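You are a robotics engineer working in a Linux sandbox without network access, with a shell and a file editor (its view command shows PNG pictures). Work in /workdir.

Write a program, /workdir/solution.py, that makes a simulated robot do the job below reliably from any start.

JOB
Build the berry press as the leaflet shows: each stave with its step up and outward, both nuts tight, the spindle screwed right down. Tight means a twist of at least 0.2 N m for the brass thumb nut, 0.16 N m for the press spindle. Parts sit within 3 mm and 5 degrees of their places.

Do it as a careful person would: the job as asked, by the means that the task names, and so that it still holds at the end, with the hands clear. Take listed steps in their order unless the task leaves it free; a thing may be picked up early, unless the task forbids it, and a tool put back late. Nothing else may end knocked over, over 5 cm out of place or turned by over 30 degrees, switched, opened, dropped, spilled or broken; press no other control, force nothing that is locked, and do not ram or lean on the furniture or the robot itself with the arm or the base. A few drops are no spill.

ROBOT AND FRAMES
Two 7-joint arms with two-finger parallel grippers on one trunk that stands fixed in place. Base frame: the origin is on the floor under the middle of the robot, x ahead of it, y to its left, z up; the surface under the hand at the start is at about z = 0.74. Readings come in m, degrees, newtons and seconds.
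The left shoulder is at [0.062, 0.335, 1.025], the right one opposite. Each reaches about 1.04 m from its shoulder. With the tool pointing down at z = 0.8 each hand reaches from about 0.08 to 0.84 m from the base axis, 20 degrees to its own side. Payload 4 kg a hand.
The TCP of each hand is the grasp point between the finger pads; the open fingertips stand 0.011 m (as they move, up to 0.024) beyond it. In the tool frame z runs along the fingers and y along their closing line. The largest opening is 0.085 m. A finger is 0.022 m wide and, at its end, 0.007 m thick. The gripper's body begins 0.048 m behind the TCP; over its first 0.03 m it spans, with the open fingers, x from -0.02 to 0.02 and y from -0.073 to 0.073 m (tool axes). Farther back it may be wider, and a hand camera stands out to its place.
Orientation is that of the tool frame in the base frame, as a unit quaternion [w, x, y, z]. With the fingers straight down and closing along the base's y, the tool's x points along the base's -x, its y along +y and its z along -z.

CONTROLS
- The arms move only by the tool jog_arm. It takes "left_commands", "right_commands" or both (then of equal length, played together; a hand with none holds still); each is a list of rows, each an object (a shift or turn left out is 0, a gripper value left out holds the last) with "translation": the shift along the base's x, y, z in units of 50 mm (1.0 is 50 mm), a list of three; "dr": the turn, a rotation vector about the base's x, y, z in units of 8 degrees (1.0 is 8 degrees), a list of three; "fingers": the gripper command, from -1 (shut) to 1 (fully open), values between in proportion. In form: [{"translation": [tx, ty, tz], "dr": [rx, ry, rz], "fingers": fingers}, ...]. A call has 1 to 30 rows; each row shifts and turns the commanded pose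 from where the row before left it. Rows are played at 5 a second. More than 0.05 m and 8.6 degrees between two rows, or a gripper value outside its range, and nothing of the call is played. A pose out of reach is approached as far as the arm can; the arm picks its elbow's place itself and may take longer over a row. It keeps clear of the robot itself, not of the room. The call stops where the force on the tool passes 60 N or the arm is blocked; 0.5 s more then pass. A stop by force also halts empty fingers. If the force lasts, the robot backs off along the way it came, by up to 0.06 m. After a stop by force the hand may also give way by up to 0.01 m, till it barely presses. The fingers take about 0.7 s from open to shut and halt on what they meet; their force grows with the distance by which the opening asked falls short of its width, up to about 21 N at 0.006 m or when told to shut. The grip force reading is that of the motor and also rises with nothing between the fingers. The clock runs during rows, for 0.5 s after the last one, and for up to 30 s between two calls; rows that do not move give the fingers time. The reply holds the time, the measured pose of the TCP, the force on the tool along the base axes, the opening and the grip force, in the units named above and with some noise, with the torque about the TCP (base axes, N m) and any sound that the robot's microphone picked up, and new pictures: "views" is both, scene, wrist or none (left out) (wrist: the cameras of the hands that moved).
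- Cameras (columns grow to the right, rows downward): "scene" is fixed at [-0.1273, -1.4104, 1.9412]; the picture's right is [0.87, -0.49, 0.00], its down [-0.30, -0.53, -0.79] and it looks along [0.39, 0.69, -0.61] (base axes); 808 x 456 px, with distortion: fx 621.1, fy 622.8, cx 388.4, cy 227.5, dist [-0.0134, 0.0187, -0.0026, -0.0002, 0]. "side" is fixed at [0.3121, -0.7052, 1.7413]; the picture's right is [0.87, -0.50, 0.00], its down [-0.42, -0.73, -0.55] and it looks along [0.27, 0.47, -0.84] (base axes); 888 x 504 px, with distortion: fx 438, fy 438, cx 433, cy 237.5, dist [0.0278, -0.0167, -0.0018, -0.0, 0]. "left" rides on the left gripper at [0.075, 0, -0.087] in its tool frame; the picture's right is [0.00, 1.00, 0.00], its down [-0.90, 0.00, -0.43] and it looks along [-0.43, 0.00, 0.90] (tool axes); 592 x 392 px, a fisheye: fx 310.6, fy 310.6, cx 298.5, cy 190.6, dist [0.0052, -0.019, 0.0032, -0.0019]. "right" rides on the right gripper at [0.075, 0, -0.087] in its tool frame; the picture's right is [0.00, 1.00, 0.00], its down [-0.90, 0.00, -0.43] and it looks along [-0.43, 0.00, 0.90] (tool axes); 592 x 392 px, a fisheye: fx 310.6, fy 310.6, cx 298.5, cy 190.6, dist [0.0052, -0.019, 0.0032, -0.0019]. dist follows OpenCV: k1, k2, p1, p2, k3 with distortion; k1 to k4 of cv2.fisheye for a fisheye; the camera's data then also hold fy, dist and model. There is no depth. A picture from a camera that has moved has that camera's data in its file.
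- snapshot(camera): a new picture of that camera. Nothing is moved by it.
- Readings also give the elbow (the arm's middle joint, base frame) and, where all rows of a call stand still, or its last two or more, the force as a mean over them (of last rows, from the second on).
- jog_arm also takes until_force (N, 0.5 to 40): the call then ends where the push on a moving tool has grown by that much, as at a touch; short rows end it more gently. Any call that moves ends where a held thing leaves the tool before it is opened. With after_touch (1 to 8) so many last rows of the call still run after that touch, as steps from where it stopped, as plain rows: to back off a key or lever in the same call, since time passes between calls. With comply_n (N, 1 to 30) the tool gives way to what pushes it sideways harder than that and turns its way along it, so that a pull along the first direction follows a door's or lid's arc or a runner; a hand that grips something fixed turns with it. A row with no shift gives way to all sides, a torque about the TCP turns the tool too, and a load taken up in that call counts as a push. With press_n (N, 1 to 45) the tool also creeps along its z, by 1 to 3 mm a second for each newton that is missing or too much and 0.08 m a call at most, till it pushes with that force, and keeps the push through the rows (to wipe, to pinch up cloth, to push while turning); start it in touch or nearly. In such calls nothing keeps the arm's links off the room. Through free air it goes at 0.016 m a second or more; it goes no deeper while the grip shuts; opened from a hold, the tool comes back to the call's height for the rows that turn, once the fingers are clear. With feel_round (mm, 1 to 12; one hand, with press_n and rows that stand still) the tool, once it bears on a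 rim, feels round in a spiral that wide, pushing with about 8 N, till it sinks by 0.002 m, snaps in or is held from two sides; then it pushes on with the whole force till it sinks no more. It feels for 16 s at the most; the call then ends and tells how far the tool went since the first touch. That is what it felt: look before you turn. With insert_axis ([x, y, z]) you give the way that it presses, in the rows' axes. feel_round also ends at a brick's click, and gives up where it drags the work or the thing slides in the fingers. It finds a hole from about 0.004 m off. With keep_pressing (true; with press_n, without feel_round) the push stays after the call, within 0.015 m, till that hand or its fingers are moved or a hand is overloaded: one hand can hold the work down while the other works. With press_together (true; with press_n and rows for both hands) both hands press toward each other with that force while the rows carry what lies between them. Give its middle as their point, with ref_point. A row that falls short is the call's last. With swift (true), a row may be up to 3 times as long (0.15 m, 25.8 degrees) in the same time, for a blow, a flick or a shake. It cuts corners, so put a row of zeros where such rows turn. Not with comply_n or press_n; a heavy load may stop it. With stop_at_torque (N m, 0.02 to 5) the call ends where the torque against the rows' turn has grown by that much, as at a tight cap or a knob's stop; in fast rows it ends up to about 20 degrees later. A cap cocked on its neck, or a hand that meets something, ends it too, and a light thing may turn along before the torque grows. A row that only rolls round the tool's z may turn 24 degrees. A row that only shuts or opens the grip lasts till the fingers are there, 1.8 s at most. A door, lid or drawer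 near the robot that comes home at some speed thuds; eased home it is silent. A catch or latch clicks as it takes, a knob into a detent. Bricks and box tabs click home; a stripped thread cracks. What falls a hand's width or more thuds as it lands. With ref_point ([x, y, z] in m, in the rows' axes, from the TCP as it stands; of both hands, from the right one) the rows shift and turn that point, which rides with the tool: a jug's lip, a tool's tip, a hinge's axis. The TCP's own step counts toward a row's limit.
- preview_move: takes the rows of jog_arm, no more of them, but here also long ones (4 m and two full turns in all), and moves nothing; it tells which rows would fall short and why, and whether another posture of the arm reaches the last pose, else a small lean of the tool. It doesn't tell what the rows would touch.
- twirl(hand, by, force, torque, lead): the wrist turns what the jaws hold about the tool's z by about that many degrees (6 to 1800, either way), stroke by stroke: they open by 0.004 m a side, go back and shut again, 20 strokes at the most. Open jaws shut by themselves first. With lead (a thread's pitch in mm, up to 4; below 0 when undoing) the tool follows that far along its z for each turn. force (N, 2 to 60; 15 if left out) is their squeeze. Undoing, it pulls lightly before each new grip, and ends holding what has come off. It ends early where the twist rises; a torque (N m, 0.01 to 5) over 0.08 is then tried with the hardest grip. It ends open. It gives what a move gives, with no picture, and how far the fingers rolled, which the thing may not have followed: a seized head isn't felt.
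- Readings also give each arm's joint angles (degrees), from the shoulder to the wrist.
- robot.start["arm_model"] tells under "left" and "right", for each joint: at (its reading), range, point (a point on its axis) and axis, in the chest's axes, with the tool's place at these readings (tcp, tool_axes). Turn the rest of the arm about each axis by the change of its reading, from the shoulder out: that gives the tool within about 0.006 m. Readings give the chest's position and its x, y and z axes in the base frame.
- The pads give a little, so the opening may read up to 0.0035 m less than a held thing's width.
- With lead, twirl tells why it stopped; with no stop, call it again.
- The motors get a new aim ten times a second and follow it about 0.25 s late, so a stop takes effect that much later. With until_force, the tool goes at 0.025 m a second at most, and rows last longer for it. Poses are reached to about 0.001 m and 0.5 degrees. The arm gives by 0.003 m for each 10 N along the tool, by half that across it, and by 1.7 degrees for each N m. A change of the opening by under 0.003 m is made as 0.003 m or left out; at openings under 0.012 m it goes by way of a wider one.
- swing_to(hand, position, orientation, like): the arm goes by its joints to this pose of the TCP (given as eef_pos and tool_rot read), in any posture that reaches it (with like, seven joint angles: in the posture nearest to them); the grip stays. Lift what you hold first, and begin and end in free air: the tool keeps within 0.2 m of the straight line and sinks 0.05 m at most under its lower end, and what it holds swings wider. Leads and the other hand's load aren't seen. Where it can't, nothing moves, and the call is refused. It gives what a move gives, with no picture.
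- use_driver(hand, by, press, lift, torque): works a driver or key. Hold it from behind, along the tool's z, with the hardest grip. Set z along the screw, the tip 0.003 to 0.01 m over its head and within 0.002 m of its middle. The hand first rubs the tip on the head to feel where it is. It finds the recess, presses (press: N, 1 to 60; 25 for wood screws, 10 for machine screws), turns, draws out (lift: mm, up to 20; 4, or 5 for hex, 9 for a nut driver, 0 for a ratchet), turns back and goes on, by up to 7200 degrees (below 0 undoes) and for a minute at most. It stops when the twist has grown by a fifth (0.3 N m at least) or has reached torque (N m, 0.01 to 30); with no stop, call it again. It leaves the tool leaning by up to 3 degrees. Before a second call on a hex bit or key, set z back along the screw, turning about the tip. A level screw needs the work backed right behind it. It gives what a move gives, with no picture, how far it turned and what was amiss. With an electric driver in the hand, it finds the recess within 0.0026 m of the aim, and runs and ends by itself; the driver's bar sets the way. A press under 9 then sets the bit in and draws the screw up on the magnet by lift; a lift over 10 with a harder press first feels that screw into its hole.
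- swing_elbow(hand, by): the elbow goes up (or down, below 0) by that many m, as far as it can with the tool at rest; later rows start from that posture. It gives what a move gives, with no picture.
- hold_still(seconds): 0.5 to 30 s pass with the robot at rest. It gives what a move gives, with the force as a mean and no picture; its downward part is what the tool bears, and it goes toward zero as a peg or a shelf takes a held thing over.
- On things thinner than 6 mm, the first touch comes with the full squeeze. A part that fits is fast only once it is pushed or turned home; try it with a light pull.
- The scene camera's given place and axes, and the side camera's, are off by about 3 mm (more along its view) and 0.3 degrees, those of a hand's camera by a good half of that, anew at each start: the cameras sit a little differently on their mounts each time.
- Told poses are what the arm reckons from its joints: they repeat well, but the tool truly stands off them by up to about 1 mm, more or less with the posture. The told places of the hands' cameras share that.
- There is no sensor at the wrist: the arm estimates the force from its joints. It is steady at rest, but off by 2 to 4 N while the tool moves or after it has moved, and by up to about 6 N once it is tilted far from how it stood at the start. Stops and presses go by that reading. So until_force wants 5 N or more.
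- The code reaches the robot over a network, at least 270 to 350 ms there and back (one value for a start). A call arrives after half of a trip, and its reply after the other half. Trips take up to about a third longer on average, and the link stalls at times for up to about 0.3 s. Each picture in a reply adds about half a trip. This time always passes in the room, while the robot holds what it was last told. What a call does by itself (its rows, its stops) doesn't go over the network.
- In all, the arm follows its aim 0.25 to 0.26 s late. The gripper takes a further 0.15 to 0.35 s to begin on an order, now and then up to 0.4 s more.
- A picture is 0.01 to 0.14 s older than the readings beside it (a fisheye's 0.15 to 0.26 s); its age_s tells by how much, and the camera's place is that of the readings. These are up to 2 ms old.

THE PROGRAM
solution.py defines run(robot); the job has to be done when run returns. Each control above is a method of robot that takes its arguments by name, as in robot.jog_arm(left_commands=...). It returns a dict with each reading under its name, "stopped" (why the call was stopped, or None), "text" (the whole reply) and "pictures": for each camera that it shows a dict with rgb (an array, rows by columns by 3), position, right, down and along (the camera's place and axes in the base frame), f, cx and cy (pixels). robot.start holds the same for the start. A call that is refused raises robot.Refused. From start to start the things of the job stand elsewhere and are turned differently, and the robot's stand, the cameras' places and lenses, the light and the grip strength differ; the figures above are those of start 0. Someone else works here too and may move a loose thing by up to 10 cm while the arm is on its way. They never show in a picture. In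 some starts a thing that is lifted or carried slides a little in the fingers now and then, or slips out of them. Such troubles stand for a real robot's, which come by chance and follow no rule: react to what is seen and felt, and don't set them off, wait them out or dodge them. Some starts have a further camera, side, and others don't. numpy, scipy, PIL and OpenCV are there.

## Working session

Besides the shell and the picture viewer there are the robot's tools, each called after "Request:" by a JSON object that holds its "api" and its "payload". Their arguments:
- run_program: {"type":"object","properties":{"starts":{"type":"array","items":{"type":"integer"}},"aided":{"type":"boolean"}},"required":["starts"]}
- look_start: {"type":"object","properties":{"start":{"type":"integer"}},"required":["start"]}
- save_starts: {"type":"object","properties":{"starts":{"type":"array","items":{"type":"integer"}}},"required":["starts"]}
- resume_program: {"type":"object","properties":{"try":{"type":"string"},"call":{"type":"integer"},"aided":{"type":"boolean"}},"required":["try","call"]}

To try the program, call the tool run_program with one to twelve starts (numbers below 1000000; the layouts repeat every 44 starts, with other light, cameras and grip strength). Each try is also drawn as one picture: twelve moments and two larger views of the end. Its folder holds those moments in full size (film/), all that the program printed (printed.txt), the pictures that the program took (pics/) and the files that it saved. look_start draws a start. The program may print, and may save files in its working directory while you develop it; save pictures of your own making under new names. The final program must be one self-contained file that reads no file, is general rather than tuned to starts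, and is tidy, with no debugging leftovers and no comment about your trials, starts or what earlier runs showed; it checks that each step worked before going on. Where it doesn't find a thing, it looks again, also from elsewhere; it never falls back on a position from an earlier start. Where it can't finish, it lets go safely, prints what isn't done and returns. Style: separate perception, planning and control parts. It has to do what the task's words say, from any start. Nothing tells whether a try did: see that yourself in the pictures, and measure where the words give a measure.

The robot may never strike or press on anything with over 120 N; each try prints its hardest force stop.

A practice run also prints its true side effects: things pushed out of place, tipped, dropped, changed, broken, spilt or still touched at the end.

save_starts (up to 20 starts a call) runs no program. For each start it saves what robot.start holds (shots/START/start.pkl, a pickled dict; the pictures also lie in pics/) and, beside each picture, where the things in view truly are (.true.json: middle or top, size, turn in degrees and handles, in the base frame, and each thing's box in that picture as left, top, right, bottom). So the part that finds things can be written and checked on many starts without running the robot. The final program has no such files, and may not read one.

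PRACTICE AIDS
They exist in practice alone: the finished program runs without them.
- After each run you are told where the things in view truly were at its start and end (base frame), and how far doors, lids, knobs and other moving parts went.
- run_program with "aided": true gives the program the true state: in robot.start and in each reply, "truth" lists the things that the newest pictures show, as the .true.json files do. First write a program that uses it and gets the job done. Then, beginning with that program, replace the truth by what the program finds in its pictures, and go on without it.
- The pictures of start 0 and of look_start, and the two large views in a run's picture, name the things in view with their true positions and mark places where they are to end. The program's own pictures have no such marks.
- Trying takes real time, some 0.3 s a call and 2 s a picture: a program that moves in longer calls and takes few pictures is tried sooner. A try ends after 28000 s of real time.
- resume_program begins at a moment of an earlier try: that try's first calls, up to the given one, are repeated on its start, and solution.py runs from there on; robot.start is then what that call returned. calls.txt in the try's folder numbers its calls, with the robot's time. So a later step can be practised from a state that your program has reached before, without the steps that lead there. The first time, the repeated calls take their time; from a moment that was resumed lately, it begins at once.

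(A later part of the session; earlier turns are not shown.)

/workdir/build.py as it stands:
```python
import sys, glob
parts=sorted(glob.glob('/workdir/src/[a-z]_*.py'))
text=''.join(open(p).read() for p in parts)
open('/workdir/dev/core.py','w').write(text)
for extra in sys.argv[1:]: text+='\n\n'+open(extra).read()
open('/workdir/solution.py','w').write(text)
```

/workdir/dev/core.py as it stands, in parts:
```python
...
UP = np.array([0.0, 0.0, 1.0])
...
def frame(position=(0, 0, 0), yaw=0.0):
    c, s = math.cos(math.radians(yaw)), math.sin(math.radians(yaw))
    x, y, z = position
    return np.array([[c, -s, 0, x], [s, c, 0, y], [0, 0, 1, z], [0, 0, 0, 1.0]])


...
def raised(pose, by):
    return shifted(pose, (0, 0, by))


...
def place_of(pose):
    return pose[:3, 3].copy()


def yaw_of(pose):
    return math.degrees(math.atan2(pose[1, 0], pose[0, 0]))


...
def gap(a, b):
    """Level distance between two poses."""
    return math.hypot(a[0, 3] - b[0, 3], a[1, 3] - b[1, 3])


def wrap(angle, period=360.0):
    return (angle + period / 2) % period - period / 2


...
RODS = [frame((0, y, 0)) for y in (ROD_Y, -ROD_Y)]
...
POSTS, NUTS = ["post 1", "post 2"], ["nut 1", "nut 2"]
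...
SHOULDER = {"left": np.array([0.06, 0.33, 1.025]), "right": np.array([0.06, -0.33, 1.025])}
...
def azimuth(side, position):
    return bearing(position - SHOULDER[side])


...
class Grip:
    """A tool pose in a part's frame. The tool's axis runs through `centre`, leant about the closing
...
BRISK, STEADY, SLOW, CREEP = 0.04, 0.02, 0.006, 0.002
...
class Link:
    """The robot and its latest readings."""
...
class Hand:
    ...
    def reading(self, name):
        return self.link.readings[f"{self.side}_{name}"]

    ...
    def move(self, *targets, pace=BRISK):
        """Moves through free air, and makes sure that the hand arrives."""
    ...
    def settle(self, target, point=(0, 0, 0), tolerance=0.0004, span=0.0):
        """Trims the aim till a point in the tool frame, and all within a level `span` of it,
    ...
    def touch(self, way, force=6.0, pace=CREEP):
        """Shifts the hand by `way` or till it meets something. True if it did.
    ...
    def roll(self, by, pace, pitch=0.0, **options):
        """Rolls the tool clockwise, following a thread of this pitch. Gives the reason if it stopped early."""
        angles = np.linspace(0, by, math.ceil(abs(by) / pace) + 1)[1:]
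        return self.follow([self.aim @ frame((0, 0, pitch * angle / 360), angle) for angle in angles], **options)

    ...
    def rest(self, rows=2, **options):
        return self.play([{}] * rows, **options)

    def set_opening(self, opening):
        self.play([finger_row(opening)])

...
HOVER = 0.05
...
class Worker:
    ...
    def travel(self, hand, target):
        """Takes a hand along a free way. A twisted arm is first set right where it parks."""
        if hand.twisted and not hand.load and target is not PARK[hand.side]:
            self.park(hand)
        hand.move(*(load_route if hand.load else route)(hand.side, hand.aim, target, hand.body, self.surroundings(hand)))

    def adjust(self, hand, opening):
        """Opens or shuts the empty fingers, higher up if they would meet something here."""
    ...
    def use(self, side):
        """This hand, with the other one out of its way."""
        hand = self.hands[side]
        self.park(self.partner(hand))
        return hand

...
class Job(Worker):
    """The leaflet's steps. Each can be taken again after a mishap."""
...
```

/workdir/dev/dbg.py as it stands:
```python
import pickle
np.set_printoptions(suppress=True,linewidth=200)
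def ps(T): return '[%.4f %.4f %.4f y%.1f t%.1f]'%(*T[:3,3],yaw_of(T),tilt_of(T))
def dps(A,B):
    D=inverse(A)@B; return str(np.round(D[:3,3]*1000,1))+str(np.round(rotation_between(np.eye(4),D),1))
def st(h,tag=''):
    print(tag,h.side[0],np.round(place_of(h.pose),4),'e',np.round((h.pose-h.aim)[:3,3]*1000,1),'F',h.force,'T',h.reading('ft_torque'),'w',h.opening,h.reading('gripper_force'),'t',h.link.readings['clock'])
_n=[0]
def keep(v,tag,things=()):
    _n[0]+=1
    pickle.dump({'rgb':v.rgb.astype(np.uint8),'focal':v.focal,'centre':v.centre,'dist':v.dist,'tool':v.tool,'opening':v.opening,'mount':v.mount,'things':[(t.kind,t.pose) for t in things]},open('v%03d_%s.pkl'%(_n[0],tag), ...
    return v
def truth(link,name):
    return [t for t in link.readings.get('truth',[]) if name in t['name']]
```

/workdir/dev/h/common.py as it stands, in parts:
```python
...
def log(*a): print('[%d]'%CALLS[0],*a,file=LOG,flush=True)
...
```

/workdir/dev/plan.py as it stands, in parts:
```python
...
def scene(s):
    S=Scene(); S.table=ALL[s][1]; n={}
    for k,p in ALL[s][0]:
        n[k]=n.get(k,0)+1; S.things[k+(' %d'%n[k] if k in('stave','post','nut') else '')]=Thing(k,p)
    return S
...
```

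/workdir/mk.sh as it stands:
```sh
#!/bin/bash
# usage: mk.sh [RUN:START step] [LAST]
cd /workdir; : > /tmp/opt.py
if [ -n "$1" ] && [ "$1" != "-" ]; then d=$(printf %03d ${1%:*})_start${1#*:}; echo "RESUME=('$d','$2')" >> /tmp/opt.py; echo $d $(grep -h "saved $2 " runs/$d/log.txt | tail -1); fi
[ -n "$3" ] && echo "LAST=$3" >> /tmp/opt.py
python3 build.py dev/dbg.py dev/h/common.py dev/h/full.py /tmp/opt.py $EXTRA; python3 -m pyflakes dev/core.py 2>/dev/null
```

```bash
cd /workdir; cat > dev/h/nuttest.py <<'EOF'
def nuttest(job):
    for n,rod in enumerate(RODS):
        axis=job.scene["base"].pose@rod
        name=min(NUTS,key=lambda n:gap(job.scene[n].pose,axis)); nut=job.scene[name]
        hand=job.use(min(SHOULDER,key=lambda side:gap(frame(SHOULDER[side]),axis)))
        grip=Grip((0,0,0.003),0,azimuth(hand.side,place_of(axis)),0,0.026,0.012)
        job.adjust(hand,grip.opening)
        pose=frame(place_of(nut.pose))@grip.pose
        job.travel(hand,raised(pose,0.03)); hand.move(pose,pace=0.01); hand.settle(pose)
        def probe(sign,T,shut=True,by=30):
            hand.set_opening(grip.opening); hand.aim=hand.pose
            hand.move(pose@frame(yaw=-sign*24)); hand.settle(pose@frame(yaw=-sign*24)); hand.roll(sign*8,2)
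            if shut: hand.set_opening(0)
            t0=hand.rest(2)[hand.side+'_ft_torque'][2]; y0=yaw_of(hand.pose); f=hand.reading('gripper_force')
            s=hand.roll(sign*by,2,stop_at_torque=T); t1=hand.reading('ft_torque')[2]
            log('NT',n,'fwd' if sign>0 else 'undo','shut' if shut else 'open',T,bool(s),'rolled %.0f'%abs(wrap(y0-yaw_of(hand.pose))),'dt %.2f'%(t1-t0),'F',f,'w',hand.opening); return bool(s)
        if n==0:
            for T in (0.04,0.08,0.12):
                if not probe(1,T,False): break
            for T in (0.2,0.25,0.3,0.35,0.4,0.45,0.5,0.6):
                if not probe(1,T) and not probe(1,T): break
            top=frame(place_of(nut.pose))@Grip((0,0,0.015),0,azimuth(hand.side,place_of(axis)),0,0.012,0).pose
            hand.set_opening(grip.opening); hand.move(raised(pose,0.025),pace=0.01); hand.set_opening(0.012)
            for T in (0.2,0.3,0.4,0.5):
                hand.move(raised(top,0.005)@frame(yaw=-24),pace=0.01); hand.settle(hand.aim); hand.roll(8,2); hand.touch(-0.01*UP)
                hand.rest(8,press_n=35); hand.aim=hand.pose; y0=yaw_of(hand.pose); fz=hand.reading('wrist_force')[2]
                s=hand.roll(30,2,stop_at_torque=T,press_n=35)
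                log('NT press',T,bool(s),'rolled %.0f'%abs(wrap(y0-yaw_of(hand.pose))),'fz',fz,hand.reading('wrist_force')[2],'w',hand.opening,(s or '')[:70])
                hand.aim=hand.pose; hand.move(raised(hand.aim,0.008),pace=0.004)
                if not s: break
        else:
            for T in (0.15,0.2,0.25,0.3,0.35,0.4,0.5):
                if not probe(-1,T): break
            probe(1,0.15,by=50); probe(1,0.15,by=50)
            hand.set_opening(grip.opening)
        hand.move(raised(hand.aim,HOVER),pace=STEADY)
_js2=Job.steps
def _vsteps(self):
    def go():
        try: nuttest(self)
        except Exception: log('NT failed',traceback.format_exc()[-600:])
    return [s for s in _js2(self) if any(w in s[0] for w in ('parts','the base','post','beam','nut'))]+[('verify',go)]
Job.steps=_vsteps
_lc=Link.call
def _call2(self,control,**k):
    r=_lc(self,control,**k)
    if control=='twirl' and (r['stopped'] or k['by']==60): log('TWIRLTEXT',k['torque'],bool(r['stopped']),r.get('fingers rolled'))
    return r
Link.call=_call2
EOF
grep -l "" /dev/null; python3 - <<'EOF'
import glob,pickle,re,os
# any record of grip strength in old runs?
for f in sorted(glob.glob('/workdir/runs/0[0-4]*/printed.txt')):
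    m=re.findall(r'gripper_force[\'": ]+([\d.]+)',open(f).read())
    if m: print(f.split('/')[-2],max(map(float,m)))
EOF
EXTRA="dev/h/nuttest.py" ./mk.sh
```

```text
004_start5 0.1
013_start5 0.1
016_start5 0.2
026_start5 0.1
027_start5 0.0
```

Request:
{"api": "run_program", "payload": {"starts": [0,140,141,143,148,5], "aided": true}}

```text
start 0: the program ran to its end; ended at 1318 s after 491 calls; force stops 0; side effects: none; picture: runs/075_start0/film.png
truly, at the start (base frame, m): press base middle [0.694, -0.103, 0.836], turned -90.0 degrees; juice pan middle [0.614, 0.151, 0.755], turned -87.0 degrees; basket stave middle [0.602, -0.279, 0.792], turned -90.0 degrees; basket stave middle [0.602, -0.321, 0.792], turned -90.0 degrees; basket stave middle [0.602, -0.363, 0.792], turned -90.0 degrees; basket stave middle [0.602, -0.405, 0.792], turned -90.0 degrees; basket stave middle [0.602, -0.447, 0.792], turned -90.0 degrees; basket stave middle [0.654, -0.279, 0.792], turned -90.0 degrees; basket stave middle [0.654, -0.321, 0.792], turned -90.0 degrees; basket stave middle [0.654, -0.363, 0.792], turned -90.0 degrees; basket stave middle [0.654, -0.405, 0.792], turned -90.0 degrees; basket stave middle [0.654, -0.447, 0.792], turned -90.0 degrees; green hoop middle [0.887, 0.249, 0.748], turned -174.0 degrees; press stamp middle [0.466, 0.092, 0.788], turned 159.0 degrees; press post middle [0.462, -0.045, 0.802], turned -164.0 degrees; press post middle [0.452, 0.262, 0.802], turned 46.0 degrees
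truly, at the end (base frame, m): press base middle [0.47, -0.019, 0.836], turned -89.0 degrees; juice pan middle [0.614, 0.151, 0.755], turned -87.0 degrees; basket stave middle [0.602, -0.279, 0.792], turned -90.0 degrees; basket stave middle [0.602, -0.321, 0.792], turned -90.0 degrees; basket stave middle [0.602, -0.363, 0.792], turned -90.0 degrees; basket stave middle [0.602, -0.405, 0.792], turned -90.0 degrees; basket stave middle [0.602, -0.447, 0.792], turned -90.0 degrees; basket stave middle [0.654, -0.279, 0.792], turned -90.0 degrees; basket stave middle [0.654, -0.321, 0.792], turned -90.0 degrees; basket stave middle [0.654, -0.363, 0.792], turned -90.0 degrees; basket stave middle [0.654, -0.405, 0.792], turned -90.0 degrees; basket stave middle [0.654, -0.447, 0.792], turned -90.0 degrees; green hoop middle [0.887, 0.249, 0.748], turned -174.0 degrees; press stamp middle [0.556, 0.506, 0.788], turned -141.0 degrees; press post middle [0.47, 0.081, 0.83], turned -157.0 degrees; press post middle [0.471, -0.119, 0.83], turned -46.0 degrees
The press is built.

start 140: the program ran to its end; ended at 1283 s after 493 calls; force stops 0; side effects: none; picture: runs/075_start140/film.png
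truly, at the start (base frame, m): press base middle [0.598, -0.088, 0.836], turned -92.0 degrees; juice pan middle [0.624, 0.125, 0.755], turned -90.0 degrees; basket stave middle [0.61, -0.29, 0.792], turned -96.0 degrees; basket stave middle [0.605, -0.332, 0.792], turned -96.0 degrees; basket stave middle [0.6, -0.373, 0.792], turned -96.0 degrees; basket stave middle [0.595, -0.415, 0.792], turned -96.0 degrees; basket stave middle [0.591, -0.457, 0.792], turned -96.0 degrees; basket stave middle [0.661, -0.296, 0.792], turned -96.0 degrees; basket stave middle [0.657, -0.337, 0.792], turned -96.0 degrees; basket stave middle [0.652, -0.379, 0.792], turned -96.0 degrees; basket stave middle [0.647, -0.421, 0.792], turned -96.0 degrees; basket stave middle [0.642, -0.463, 0.792], turned -96.0 degrees; green hoop middle [0.75, 0.389, 0.748], turned 172.0 degrees; press stamp middle [0.469, 0.189, 0.788], turned -43.0 degrees; press post middle [0.757, 0.159, 0.802], turned 139.0 degrees; press post middle [0.661, 0.281, 0.802], turned -170.0 degrees
truly, at the end (base frame, m): press base middle [0.44, -0.02, 0.836], turned -92.0 degrees; juice pan middle [0.624, 0.125, 0.755], turned -90.0 degrees; basket stave middle [0.61, -0.29, 0.792], turned -96.0 degrees; basket stave middle [0.605, -0.332, 0.792], turned -96.0 degrees; basket stave middle [0.6, -0.373, 0.792], turned -96.0 degrees; basket stave middle [0.595, -0.415, 0.792], turned -96.0 degrees; basket stave middle [0.591, -0.457, 0.792], turned -96.0 degrees; basket stave middle [0.661, -0.296, 0.792], turned -96.0 degrees; basket stave middle [0.657, -0.337, 0.792], turned -96.0 degrees; basket stave middle [0.652, -0.379, 0.792], turned -96.0 degrees; basket stave middle [0.647, -0.421, 0.792], turned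 -96.0 degrees; basket stave middle [0.642, -0.463, 0.792], turned -96.0 degrees; green hoop middle [0.75, 0.389, 0.748], turned 172.0 degrees; press stamp middle [0.469, 0.189, 0.788], turned -43.0 degrees; press post middle [0.443, 0.08, 0.83], turned 106.0 degrees; press post middle [0.437, -0.12, 0.83], turned 132.0 degrees
The press is built.

start 141: the program ran to its end; ended at 1241 s after 457 calls; force stops 0; side effects: none; picture: runs/075_start141/film.png
truly, at the start (base frame, m): press base middle [0.611, -0.021, 0.836], turned -83.0 degrees; juice pan middle [0.62, 0.231, 0.755], turned -75.0 degrees; basket stave middle [0.568, -0.257, 0.792], turned -79.0 degrees; basket stave middle [0.576, -0.298, 0.792], turned -79.0 degrees; basket stave middle [0.584, -0.339, 0.792], turned -79.0 degrees; basket stave middle [0.592, -0.38, 0.792], turned -79.0 degrees; basket stave middle [0.6, -0.422, 0.792], turned -79.0 degrees; basket stave middle [0.62, -0.247, 0.792], turned -79.0 degrees; basket stave middle [0.627, -0.288, 0.792], turned -79.0 degrees; basket stave middle [0.635, -0.329, 0.792], turned -79.0 degrees; basket stave middle [0.643, -0.371, 0.792], turned -79.0 degrees; basket stave middle [0.651, -0.412, 0.792], turned -79.0 degrees; green hoop middle [0.683, 0.439, 0.748], turned -89.0 degrees; press stamp middle [0.402, 0.247, 0.788], turned -169.0 degrees; press post middle [0.433, 0.424, 0.802], turned 176.0 degrees; press post middle [0.38, 0.047, 0.802], turned -30.0 degrees
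truly, at the end (base frame, m): press base middle [0.472, 0.06, 0.836], turned -68.0 degrees; juice pan middle [0.62, 0.231, 0.755], turned -75.0 degrees; basket stave middle [0.568, -0.257, 0.792], turned -79.0 degrees; basket stave middle [0.576, -0.298, 0.792], turned -79.0 degrees; basket stave middle [0.584, -0.339, 0.792], turned -79.0 degrees; basket stave middle [0.592, -0.38, 0.792], turned -79.0 degrees; basket stave middle [0.6, -0.422, 0.792], turned -79.0 degrees; basket stave middle [0.62, -0.247, 0.792], turned -79.0 degrees; basket stave middle [0.627, -0.288, 0.792], turned -79.0 degrees; basket stave middle [0.635, -0.329, 0.792], turned -79.0 degrees; basket stave middle [0.643, -0.371, 0.792], turned -79.0 degrees; basket stave middle [0.651, -0.412, 0.792], turned -79.0 degrees; green hoop middle [0.683, 0.439, 0.748], turned -89.0 degrees; press stamp middle [0.402, 0.247, 0.788], turned -169.0 degrees; press post middle [0.509, -0.033, 0.83], turned 113.0 degrees; press post middle [0.434, 0.153, 0.83], turned -15.0 degrees
The press is built.

start 143: the program ran to its end; ended at 1274 s after 458 calls; force stops 0; side effects: none; picture: runs/075_start143/film.png
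truly, at the start (base frame, m): press base middle [0.667, -0.07, 0.836], turned -2.0 degrees; juice pan middle [0.646, 0.168, 0.755], turned 5.0 degrees; basket stave middle [0.618, -0.319, 0.792], turned -59.0 degrees; basket stave middle [0.64, -0.355, 0.792], turned -59.0 degrees; basket stave middle [0.661, -0.391, 0.792], turned -59.0 degrees; basket stave middle [0.682, -0.428, 0.792], turned -59.0 degrees; basket stave middle [0.704, -0.464, 0.792], turned -59.0 degrees; basket stave middle [0.663, -0.293, 0.792], turned -59.0 degrees; basket stave middle [0.684, -0.329, 0.792], turned -59.0 degrees; basket stave middle [0.706, -0.365, 0.792], turned -59.0 degrees; basket stave middle [0.727, -0.401, 0.792], turned -59.0 degrees; basket stave middle [0.748, -0.437, 0.792], turned -59.0 degrees; green hoop middle [0.871, 0.401, 0.748], turned -86.0 degrees; press stamp middle [0.468, 0.144, 0.788], turned 169.0 degrees; press post middle [0.455, -0.028, 0.802], turned 170.0 degrees; press post middle [0.554, 0.411, 0.802], turned 147.0 degrees
truly, at the end (base frame, m): press base middle [0.519, -0.039, 0.836], turned 68.0 degrees; juice pan middle [0.646, 0.168, 0.755], turned 5.0 degrees; basket stave middle [0.618, -0.319, 0.792], turned -59.0 degrees; basket stave middle [0.64, -0.355, 0.792], turned -59.0 degrees; basket stave middle [0.661, -0.391, 0.792], turned -59.0 degrees; basket stave middle [0.682, -0.428, 0.792], turned -59.0 degrees; basket stave middle [0.704, -0.464, 0.792], turned -59.0 degrees; basket stave middle [0.663, -0.293, 0.792], turned -59.0 degrees; basket stave middle [0.684, -0.329, 0.792], turned -59.0 degrees; basket stave middle [0.706, -0.365, 0.792], turned -59.0 degrees; basket stave middle [0.727, -0.401, 0.792], turned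 -59.0 degrees; basket stave middle [0.748, -0.437, 0.792], turned -59.0 degrees; green hoop middle [0.871, 0.401, 0.748], turned -86.0 degrees; press stamp middle [0.514, 0.529, 0.788], turned -136.0 degrees; press post middle [0.557, 0.053, 0.83], turned 150.0 degrees; press post middle [0.482, -0.132, 0.83], turned 59.0 degrees
The press is built.

start 148: the program ran to its end; ended at 1449 s after 580 calls; force stops 0; side effects: none; picture: runs/075_start148/film.png
truly, at the start (base frame, m): press base middle [0.572, -0.043, 0.836], turned 95.0 degrees; juice pan middle [0.576, 0.188, 0.755], turned -100.0 degrees; basket stave middle [0.61, -0.231, 0.792], turned -105.0 degrees; basket stave middle [0.599, -0.271, 0.792], turned -105.0 degrees; basket stave middle [0.588, -0.312, 0.792], turned -105.0 degrees; basket stave middle [0.577, -0.352, 0.792], turned -105.0 degrees; basket stave middle [0.566, -0.393, 0.792], turned -105.0 degrees; basket stave middle [0.661, -0.244, 0.792], turned -105.0 degrees; basket stave middle [0.65, -0.285, 0.792], turned -105.0 degrees; basket stave middle [0.638, -0.325, 0.792], turned -105.0 degrees; basket stave middle [0.627, -0.366, 0.792], turned -105.0 degrees; basket stave middle [0.616, -0.407, 0.792], turned -105.0 degrees; green hoop middle [0.736, 0.39, 0.748], turned -76.0 degrees; press stamp middle [0.374, 0.171, 0.788], turned -79.0 degrees; press post middle [0.396, 0.283, 0.802], turned -54.0 degrees; press post middle [0.527, 0.414, 0.802], turned -126.0 degrees
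truly, at the end (base frame, m): press base middle [0.451, -0.019, 0.836], turned 95.0 degrees; juice pan middle [0.576, 0.188, 0.755], turned -100.0 degrees; basket stave middle [0.61, -0.231, 0.792], turned -105.0 degrees; basket stave middle [0.599, -0.271, 0.792], turned -105.0 degrees; basket stave middle [0.588, -0.312, 0.792], turned -105.0 degrees; basket stave middle [0.577, -0.352, 0.792], turned -105.0 degrees; basket stave middle [0.566, -0.393, 0.792], turned -105.0 degrees; basket stave middle [0.661, -0.244, 0.792], turned -105.0 degrees; basket stave middle [0.65, -0.285, 0.792], turned -105.0 degrees; basket stave middle [0.638, -0.325, 0.792], turned -105.0 degrees; basket stave middle [0.627, -0.366, 0.792], turned -105.0 degrees; basket stave middle [0.616, -0.407, 0.792], turned -105.0 degrees; green hoop middle [0.736, 0.39, 0.748], turned -76.0 degrees; press stamp middle [0.374, 0.171, 0.788], turned -79.0 degrees; press post middle [0.442, 0.08, 0.83], turned -82.0 degrees; press post middle [0.46, -0.119, 0.83], turned 147.0 degrees
The press is built.

start 5: the program ran to its end; ended at 1244 s after 440 calls; force stops 0; side effects: none; picture: runs/075_start5/film.png
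truly, at the start (base frame, m): press base middle [0.576, 0.033, 0.836], turned -92.0 degrees; juice pan middle [0.543, 0.297, 0.755], turned -95.0 degrees; basket stave middle [0.564, -0.144, 0.792], turned -96.0 degrees; basket stave middle [0.559, -0.186, 0.792], turned -96.0 degrees; basket stave middle [0.555, -0.228, 0.792], turned -96.0 degrees; basket stave middle [0.55, -0.269, 0.792], turned -96.0 degrees; basket stave middle [0.546, -0.311, 0.792], turned -96.0 degrees; basket stave middle [0.616, -0.15, 0.792], turned -96.0 degrees; basket stave middle [0.611, -0.192, 0.792], turned -96.0 degrees; basket stave middle [0.607, -0.233, 0.792], turned -96.0 degrees; basket stave middle [0.602, -0.275, 0.792], turned -96.0 degrees; basket stave middle [0.597, -0.317, 0.792], turned -96.0 degrees; green hoop middle [0.598, 0.473, 0.748], turned 63.0 degrees; press stamp middle [0.378, 0.372, 0.788], turned -66.0 degrees; press post middle [0.424, 0.212, 0.802], turned -5.0 degrees; press post middle [0.414, 0.455, 0.802], turned 87.0 degrees
truly, at the end (base frame, m): press base middle [0.44, 0.019, 0.836], turned -90.0 degrees; juice pan middle [0.543, 0.297, 0.755], turned -95.0 degrees; basket stave middle [0.564, -0.144, 0.792], turned -96.0 degrees; basket stave middle [0.559, -0.186, 0.792], turned -96.0 degrees; basket stave middle [0.555, -0.228, 0.792], turned -96.0 degrees; basket stave middle [0.55, -0.269, 0.792], turned -96.0 degrees; basket stave middle [0.546, -0.311, 0.792], turned -96.0 degrees; basket stave middle [0.616, -0.15, 0.792], turned -96.0 degrees; basket stave middle [0.611, -0.192, 0.792], turned -96.0 degrees; basket stave middle [0.607, -0.233, 0.792], turned -96.0 degrees; basket stave middle [0.602, -0.275, 0.792], turned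 -96.0 degrees; basket stave middle [0.597, -0.317, 0.792], turned -96.0 degrees; green hoop middle [0.598, 0.473, 0.748], turned 63.0 degrees; press stamp middle [0.378, 0.372, 0.788], turned -66.0 degrees; press post middle [0.441, 0.119, 0.83], turned -8.0 degrees; press post middle [0.439, -0.082, 0.83], turned 6.0 degrees
The press is built.
```

```bash
cd /workdir; python3 build.py; for s in 0 140 141 148 5 143; do echo "== $s"; grep -h "\] NT\|TWIRLTEXT" runs/075_start$s/log.txt | sed 's/^\[[0-9]*\] //; s/NT //; s/True/+/; s/False/-/; s/rolled //; s/ shut//; s/stopped in row.*: the/the/; s/TWIRLTEXT/tw/' | awk '{if($0~/ F /){f=$(NF-2); w=$NF; sub(/ F .*/,"")} printf "%s | ",$0} END{print "F",f,"w",w}' | cut -c1-1500; done
```

```text
== 0
tw 0.3 + 55.0 | tw 0.5 - 60.0 | tw 0.3 + 71.0 | tw 0.5 - 60.0 | 0 fwd open 0.04 + 4 dt 0.10 | 0 fwd open 0.08 + 20 dt 0.05 | 0 fwd open 0.12 + 26 dt 0.09 | 0 fwd 0.2 + 1 dt 0.10 | 0 fwd 0.25 - 29 dt 0.04 | 0 fwd 0.25 + 2 dt -0.15 | 0 fwd 0.3 + 28 dt -0.20 | 0 fwd 0.35 - 30 dt 0.26 | 0 fwd 0.35 + 4 dt 0.01 | 0 fwd 0.4 - 29 dt 0.31 | 0 fwd 0.4 + 30 dt 0.18 | 0 fwd 0.45 - 30 dt 0.28 | 0 fwd 0.45 - 29 dt 0.30 | press 0.2 + 3 fz 34.7 1.7 w 0.0122 the torque grew by the amount asked; th | press 0.3 - 30 fz 34.3 33.8 w 0.0137  | failed Traceback (most recent call last): | F 21.3 w 0.0239
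== 140
tw 0.3 + 175.0 | tw 0.5 - 60.0 | tw 0.3 + 140.0 | tw 0.5 - 60.0 | 0 fwd open 0.04 + 28 dt 0.01 | 0 fwd open 0.08 - 30 dt -0.10 | 0 fwd 0.2 + 27 dt -0.06 | 0 fwd 0.25 + 29 dt -0.15 | 0 fwd 0.3 + 27 dt 0.07 | 0 fwd 0.35 - 29 dt 0.20 | 0 fwd 0.35 + 26 dt -0.08 | 0 fwd 0.4 - 29 dt 0.41 | 0 fwd 0.4 - 29 dt 0.23 | press 0.2 + 5 fz 36.1 2.4 w 0.012 the torque grew by the amount asked; th | press 0.3 + 26 fz 35.2 2.5 w 0.0115 the torque grew by the amount asked; t | press 0.4 - 30 fz 34.3 33.0 w 0.0136  | failed Traceback (most recent call last): | F 25.9 w 0.0243
== 141
tw 0.3 + 21.0 | tw 0.5 - 60.0 | tw 0.3 + 434.0 | tw 0.5 - 60.0 | 0 fwd open 0.04 - 30 dt 0.01 | 0 fwd 0.2 + 5 dt 0.04 | 0 fwd 0.25 + 6 dt -0.03 | 0 fwd 0.3 + 7 dt -0.06 | 0 fwd 0.35 + 6 dt 0.11 | 0 fwd 0.4 + 6 dt 0.14 | 0 fwd 0.45 - 30 dt 0.24 | 0 fwd 0.45 - 30 dt 0.25 | press 0.2 + 1 fz 36.1 0.4 w 0.012 the torque grew by the amount asked; th | press 0.3 - 30 fz 34.4 34.5 w 0.0073  | failed Traceback (most recent call last): | F 24.1 w 0.026
== 148
tw 0.3 + 22.0 | tw 0.5 - 60.0 | tw 0.3 + 2.0 | tw 0.5 + 21.0 | 0 fwd open 0.04 + 2 dt 0.06 | 0 fwd open 0.08 + 4 dt 0.13 | 0 fwd open 0.12 + 7 dt 0.09 | 0 fwd 0.2 + 23 dt -0.02 | 0 fwd 0.25 + 22 dt 0.11 | 0 fwd 0.3 + 24 dt -0.01 | 0 fwd 0.35 + 22 dt -0.05 | 0 fwd 0.4 + 24 dt -0.14 | 0 fwd 0.45 + 24 dt 0.00 | 0 fwd 0.5 - 29 dt 0.33 | 0 fwd 0.5 + 25 dt 0.19 | 0 fwd 0.6 - 29 dt 0.48 | 0 fwd 0.6 - 29 dt 0.45 | press 0.2 + 4 fz 34.0 2.1 w 0.0115 the held thing left the tool; the comman | press 0.3 + 18 fz 33.9 1.0 w 0.0121 the torque grew by the amount asked; th | press 0.4 + 27 fz 33.9 0.0 w 0.0115 the torque grew by the amount asked; th | press 0.5 - 30 fz 34.6 35.5 w 0.0128  | failed Traceback (most recent call last): | F 30.0 w 0.0248
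== 5
tw 0.3 + 123.0 | tw 0.5 - 60.0 | tw 0.3 + 274.0 | tw 0.5 + 21.0 | 0 fwd open 0.04 - 30 dt 0.00 | 0 fwd 0.2 + 2 dt -0.24 | 0 fwd 0.25 + 2 dt -0.27 | 0 fwd 0.3 + 23 dt -0.05 | 0 fwd 0.35 + 23 dt -0.09 | 0 fwd 0.4 + 24 dt -0.11 | 0 fwd 0.45 + 23 dt -0.09 | 0 fwd 0.5 + 24 dt 0.03 | 0 fwd 0.6 + 26 dt 0.10 | press 0.2 + 17 fz 35.8 2.4 w 0.0121 the torque grew by the amount asked; t | press 0.3 - 30 fz 35.3 35.3 w 0.0115  | failed Traceback (most recent call last): | F 42.9 w 0.0245
== 143
tw 0.3 + 72.0 | tw 0.5 + 2.0 | tw 0.3 + 11.0 | tw 0.5 - 60.0 | 0 fwd open 0.04 + 5 dt 0.14 | 0 fwd open 0.08 + 10 dt 0.10 | 0 fwd open 0.12 + 11 dt 0.26 | 0 fwd 0.2 + 6 dt -0.32 | 0 fwd 0.25 + 6 dt -0.14 | 0 fwd 0.3 + 7 dt -0.08 | 0 fwd 0.35 + 5 dt -0.22 | 0 fwd 0.4 + 6 dt -0.18 | 0 fwd 0.45 + 7 dt -0.02 | 0 fwd 0.5 + 8 dt -0.11 | 0 fwd 0.6 + 7 dt 0.36 | press 0.2 + 0 fz 35.2 3.0 w 0.0119 the torque grew by the amount asked; the | press 0.3 - 29 fz 35.1 34.5 w 0.0124  | failed Traceback (most recent call last): | F 42.0 w 0.024
```

```bash
cd /workdir; cat > /tmp/nz.py <<'EOF'
import re,glob,numpy as np
rows=[]
for f in sorted(glob.glob('/workdir/runs/07[1245]_start*/log.txt')+glob.glob('/workdir/runs/06[68]_start*/log.txt')):
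    cur=None
    for l in open(f):
        if '== step' in l:
            if cur: rows.append(cur)
            cur=dict(f=f.split('/')[-2],ev=[]) if 'tightening' in l else None
        if cur is None: continue
        m=re.search(r"\] twirl (\d+) (\w+).*'fingers rolled': ([\d.-]+)",l)
        if m: cur['ev'].append(('t',int(m[1]),m[2]=='True',float(m[3])))
        m=re.search(r"\] twirl (\d+) (\w+)",l)
        if m and 'fingers rolled' not in l: cur['ev'].append(('t',int(m[1]),m[2]=='True',None))
        if 'locate_on_axis' in l: cur['ev'].append(('z',l.split(None,4)[4][:60].strip()))
print(len(rows))
for r in rows[:3]+rows[-2:]: print(r)
EOF
python3 /tmp/nz.py | cut -c1-1200; grep -A22 "tightening nut 1" runs/074_start140/log.txt | cut -c1-160; grep -n "def locate_nut" -A22 src/*.py | cut -d- -f3- ; grep -n "THREAD_TOP\|NUT_PITCH" src/b_shapes.py
```

```text
110
{'f': '066_start44', 'ev': [('z', '[-2.1  0.3  0.6][0. 0. 0.] 0.91 109 <measure_on_thread'), ('t', 900, False, None), ('z', '[-2.   0.7 -2.5][0. 0. 0.] 0.98 129 <measure_on_thread'), ('t', 900, False, None), ('z', '[-1.7  0.8 -2.8][0. 0. 0.] 1.00 126 <measure_on_thread'), ('t', 360, False, None), ('z', '[-1.7  0.7 -1.5][0. 0. 0.] 0.91 127 <measure_on_thread'), ('t', 360, True, None), ('z', '[-2.7 -0.9 -0.8][0. 0. 0.] 0.56 237 <measure_on_thread')]}
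{'f': '066_start44', 'ev': [('z', '[-1.6  1.3 -0.3][0. 0. 0.] 0.84 109 <measure_on_thread'), ('t', 900, False, None), ('z', '[-1.5  1.9 -2.7][0. 0. 0.] 0.95 127 <measure_on_thread'), ('t', 752, False, None), ('z', '[-1.9  1.3 -2.3][0. 0. 0.] 0.83 127 <measure_on_thread'), ('t', 360, False, None), ('z', '[-1.5  1.5 -1.2][0. 0. 0.] 0.93 127 <measure_on_thread'), ('t', 360, True, None), ('z', '[-0.9  1.3  0. ][0. 0. 0.] 0.59 241 <measure_on_thread')]}
{'f': '066_start46', 'ev': [('z', '[-1.8  0.2 -1.7][0. 0. 0.] 0.82 108 <measure_on_thread'), ('t', 900, False, None), ('z', '[-1.8  0.8 -2.6][0. 0. 0.] 0.92 126 <measure_on_thread'), ('t', 900, False, None), ('z', '[-1.7  0.8 -2.6][0. 0. 0.] 0.90 128 <measure_on_thread'), ('t', 360, False, None), ('z', '[-1.8  1.1 -2.2][0. 0. 0.] 0.90 126 <measure_on_thread'), ('t', 360, True, None), ('z', '[-1.4 -0.6  0.9][0. 0. 0.] 0.58 239 <measure_on_thread')]}
{'f': '075_start148', 'ev': [('z', '[1.1 1.4 4.4][ 0.  0. -0.] 0.80 112 <measure_on_thread'), ('t', 900, False, None), ('z', '[-1.7 -1.3 -7.3][ 0.  0. -0.] 0.81 124 <measure_on_thread'), ('t', 900, False, None), ('z', '[-1.9 -1.1 -3.2][ 0.  0. -0.] 0.89 125 <measure_on_thread'), ('t', 360, False, None), ('z', '[-2.  -1.  -1.4][ 0.  0. -0.] 0.76 126 <measure_on_thread'), ('t', 360, True, None), ('z', '[-0.7 -1.2  0.5][ 0.  0. -0.] 0.56 234 <measure_on_thread'), ('t', 60, False, None)]}
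{'f': '075_start5', 'ev': [('z', '[ 0.3 -0.4  0.1][0. 0. 0.] 0.76 106 <measure_on_thread'), ('t', 900, False, None), ('z', '[-0.7  1.7 -4.5][0. 0. 0.] 0.99 121 <measure_on_thread'), ('t', 795, False, None), ('z', '[-1.4  2.1 -3.6][0. 0. 0.] 0.88 123 <measure_on_thread'), ('t', 360, False, None), ('z', '[-0.7  1.8 -0.7][0. 0. 0.] 0.93 123 <measure_on_thread'), ('t', 360, True, None), ('z', '[-1.1  0.4  0.4][0. 0. 0.] 0.57 230 <measure_on_thread'), ('t', 60, False, None)]}
[628] == step 24 tightening nut 1
[631] locate_on_axis nut 1 [-2.1 -0.   0.2][0. 0. 0.] 0.90 105 <measure_on_thread
[636] settle 4 [ 0.4 -0.2 -0. ] [-0.4  0.1 -0.3] [0.1 0.4 0.4]
[638] twirl 900 False {'stopped': None, 'clock': 1355.3}
[639] locate_on_axis nut 1 [-2.2  0.2 -2.3][ 0.  0. -0.] 0.94 123 <measure_on_thread
[640] settle 0 [-0.  -0.1  0.5] [-0.  -0.1  0.5] [0. 0. 0.]
[642] twirl 885 False {'stopped': None, 'clock': 1423.6}
[643] locate_on_axis nut 1 [-2.3  0.2 -3.3][0. 0. 0.] 0.94 124 <measure_on_thread
[648] settle 4 [-0.8 -0.1  0.1] [-0.5  0.3  0.5] [-0.2  0.1  0.4]
[650] twirl 360 False {'stopped': None, 'clock': 1464.6}
[651] locate_on_axis nut 1 [-2.1 -0.8 -1.4][0. 0. 0.] 0.77 124 <measure_on_thread
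[654] settle 2 [ 0.5 -0.1  0.4] [ 0.2 -0.1 -0.2] [-0.1 -0.1 -0.4]
[655] STOP twirl the twist at the wrist rose to the torque asked for
[655] TWIRLTEXT 0.3 the twist at the wrist rose to the torque asked fo | fingers rolled: 73.0 / strokes: 3 / stopped: the twist at the wrist rose to the torque 
[656] twirl 360 True {'stopped': None, 'clock': 1487.1}
[657] locate_on_axis nut 1 [-2.9 -0.5 -0.8][0. 0. 0.] 0.77 123 <measure_on_thread
[660] settle 2 [-0.2  0.5  0.5] [-0.2  0.3  0.5] [-0.3 -0.2  0. ]
[661] TWIRLTEXT 0.5  | fingers rolled: 60.0 / strokes: 2
[662] twirl 60 False {'stopped': None, 'clock': 1508.4}
[664] TRUTH [('press base', [0.431, -0.042, 0.836], -91.0, 0), ('juice pan', [0.415, -0.041, 0.783], -92.0, 0), ('basket stave', [0.446, -0.001, 0.819], 161.0, 
[664] saved 24 clock 1509.9 real 988
[664] == step 25 starting nut 2
[669] locate base 2 [ 1.3 -0.   0. ][ 0.   0.  -0.5] 0.80 577 <measure
src/d_scene.py:165:def locate_nut(nut, views, freedom, others, pivot=None):
    """Fits an upright nut by its top face if that is brighter than all round it, and any other by all its edges."""
    radii = (6, 4, 3, 2)
    face = fit_outline(Thing("nut", nut.pose, NUT_FACES[:1]), views, freedom, others, BRIGHT, radii, pivot)
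    if face.good(0.7) and tilt_of(nut.pose) < 20:
        return face
    return fit_outline(with_telltales(nut), views, freedom, others, None, radii, pivot)


def locate_rack(rack, views):
    """Fits the full rack both ways round; the steps of its staves tell which is right."""
    racks = (filled_rack(rack.pose @ frame(yaw=turn), STAVE_FACES) for turn in (0, 180))
    return max((fit_outline(rack, views, ON_TABLE, (), None, NEAR) for rack in racks), key=lambda fit: fit.support)


def locate(thing, views, others):
    """Fits a thing that rests on something level, first as a whole and then by its finest marks."""
    pivot = frame(place_of(thing.pose))
    if thing.kind == "pan":
        fit = fit_holes(thing, views, ON_TABLE, others, (4, 3, 2), pivot)
        if fit.count < 12:
            return fit_outline(thing, views, ON_TABLE, others, None, (4, 3, 2), pivot)
        return fit if fit.good(0.7) else fit_holes(search_holes(thing, views[0]), views, ON_TABLE, others)
7:ROD_Y, THREAD_TOP, ROD_TOP = 0.1, 0.181, 0.192
83:NUT_PITCH, SPINDLE_PITCH = 0.00125, 0.005
```

```bash
cd /workdir; cat >> /tmp/nz.py <<'EOF'
import collections
print('---')
tot=[]
for r in rows:
    ts=[e for e in r['ev'] if e[0]=='t' and e[1]!=60]
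    k=next((i for i,e in enumerate(ts) if e[2]),None)
    if k is None: print('no stop',r['f'],ts); continue
    tot.append(sum(e[1] for e in ts[:k]))
    if k!=len(ts)-1: print('stop then more',r['f'],ts)
    if tot[-1]<1900 or tot[-1]>2800: print(r['f'],[e[1] for e in ts])
print(np.percentile(tot,[0,5,25,50,75,95,100]))
EOF
python3 /tmp/nz.py | sed -n '/^---/,$p' | cut -c1-200; grep -h -B12 "TWIRLTEXT" runs/074_start14[0-5]/log.txt | grep -c .
```

```text
---
071_start100 [900, 752, 601]
071_start99 [900, 900, 360]
074_start141 [900, 900, 471]
074_start143 [900, 600, 360, 360]
[1652.  1930.8 2093.5 2160.  2160.  2160.  2419. ]
431
```

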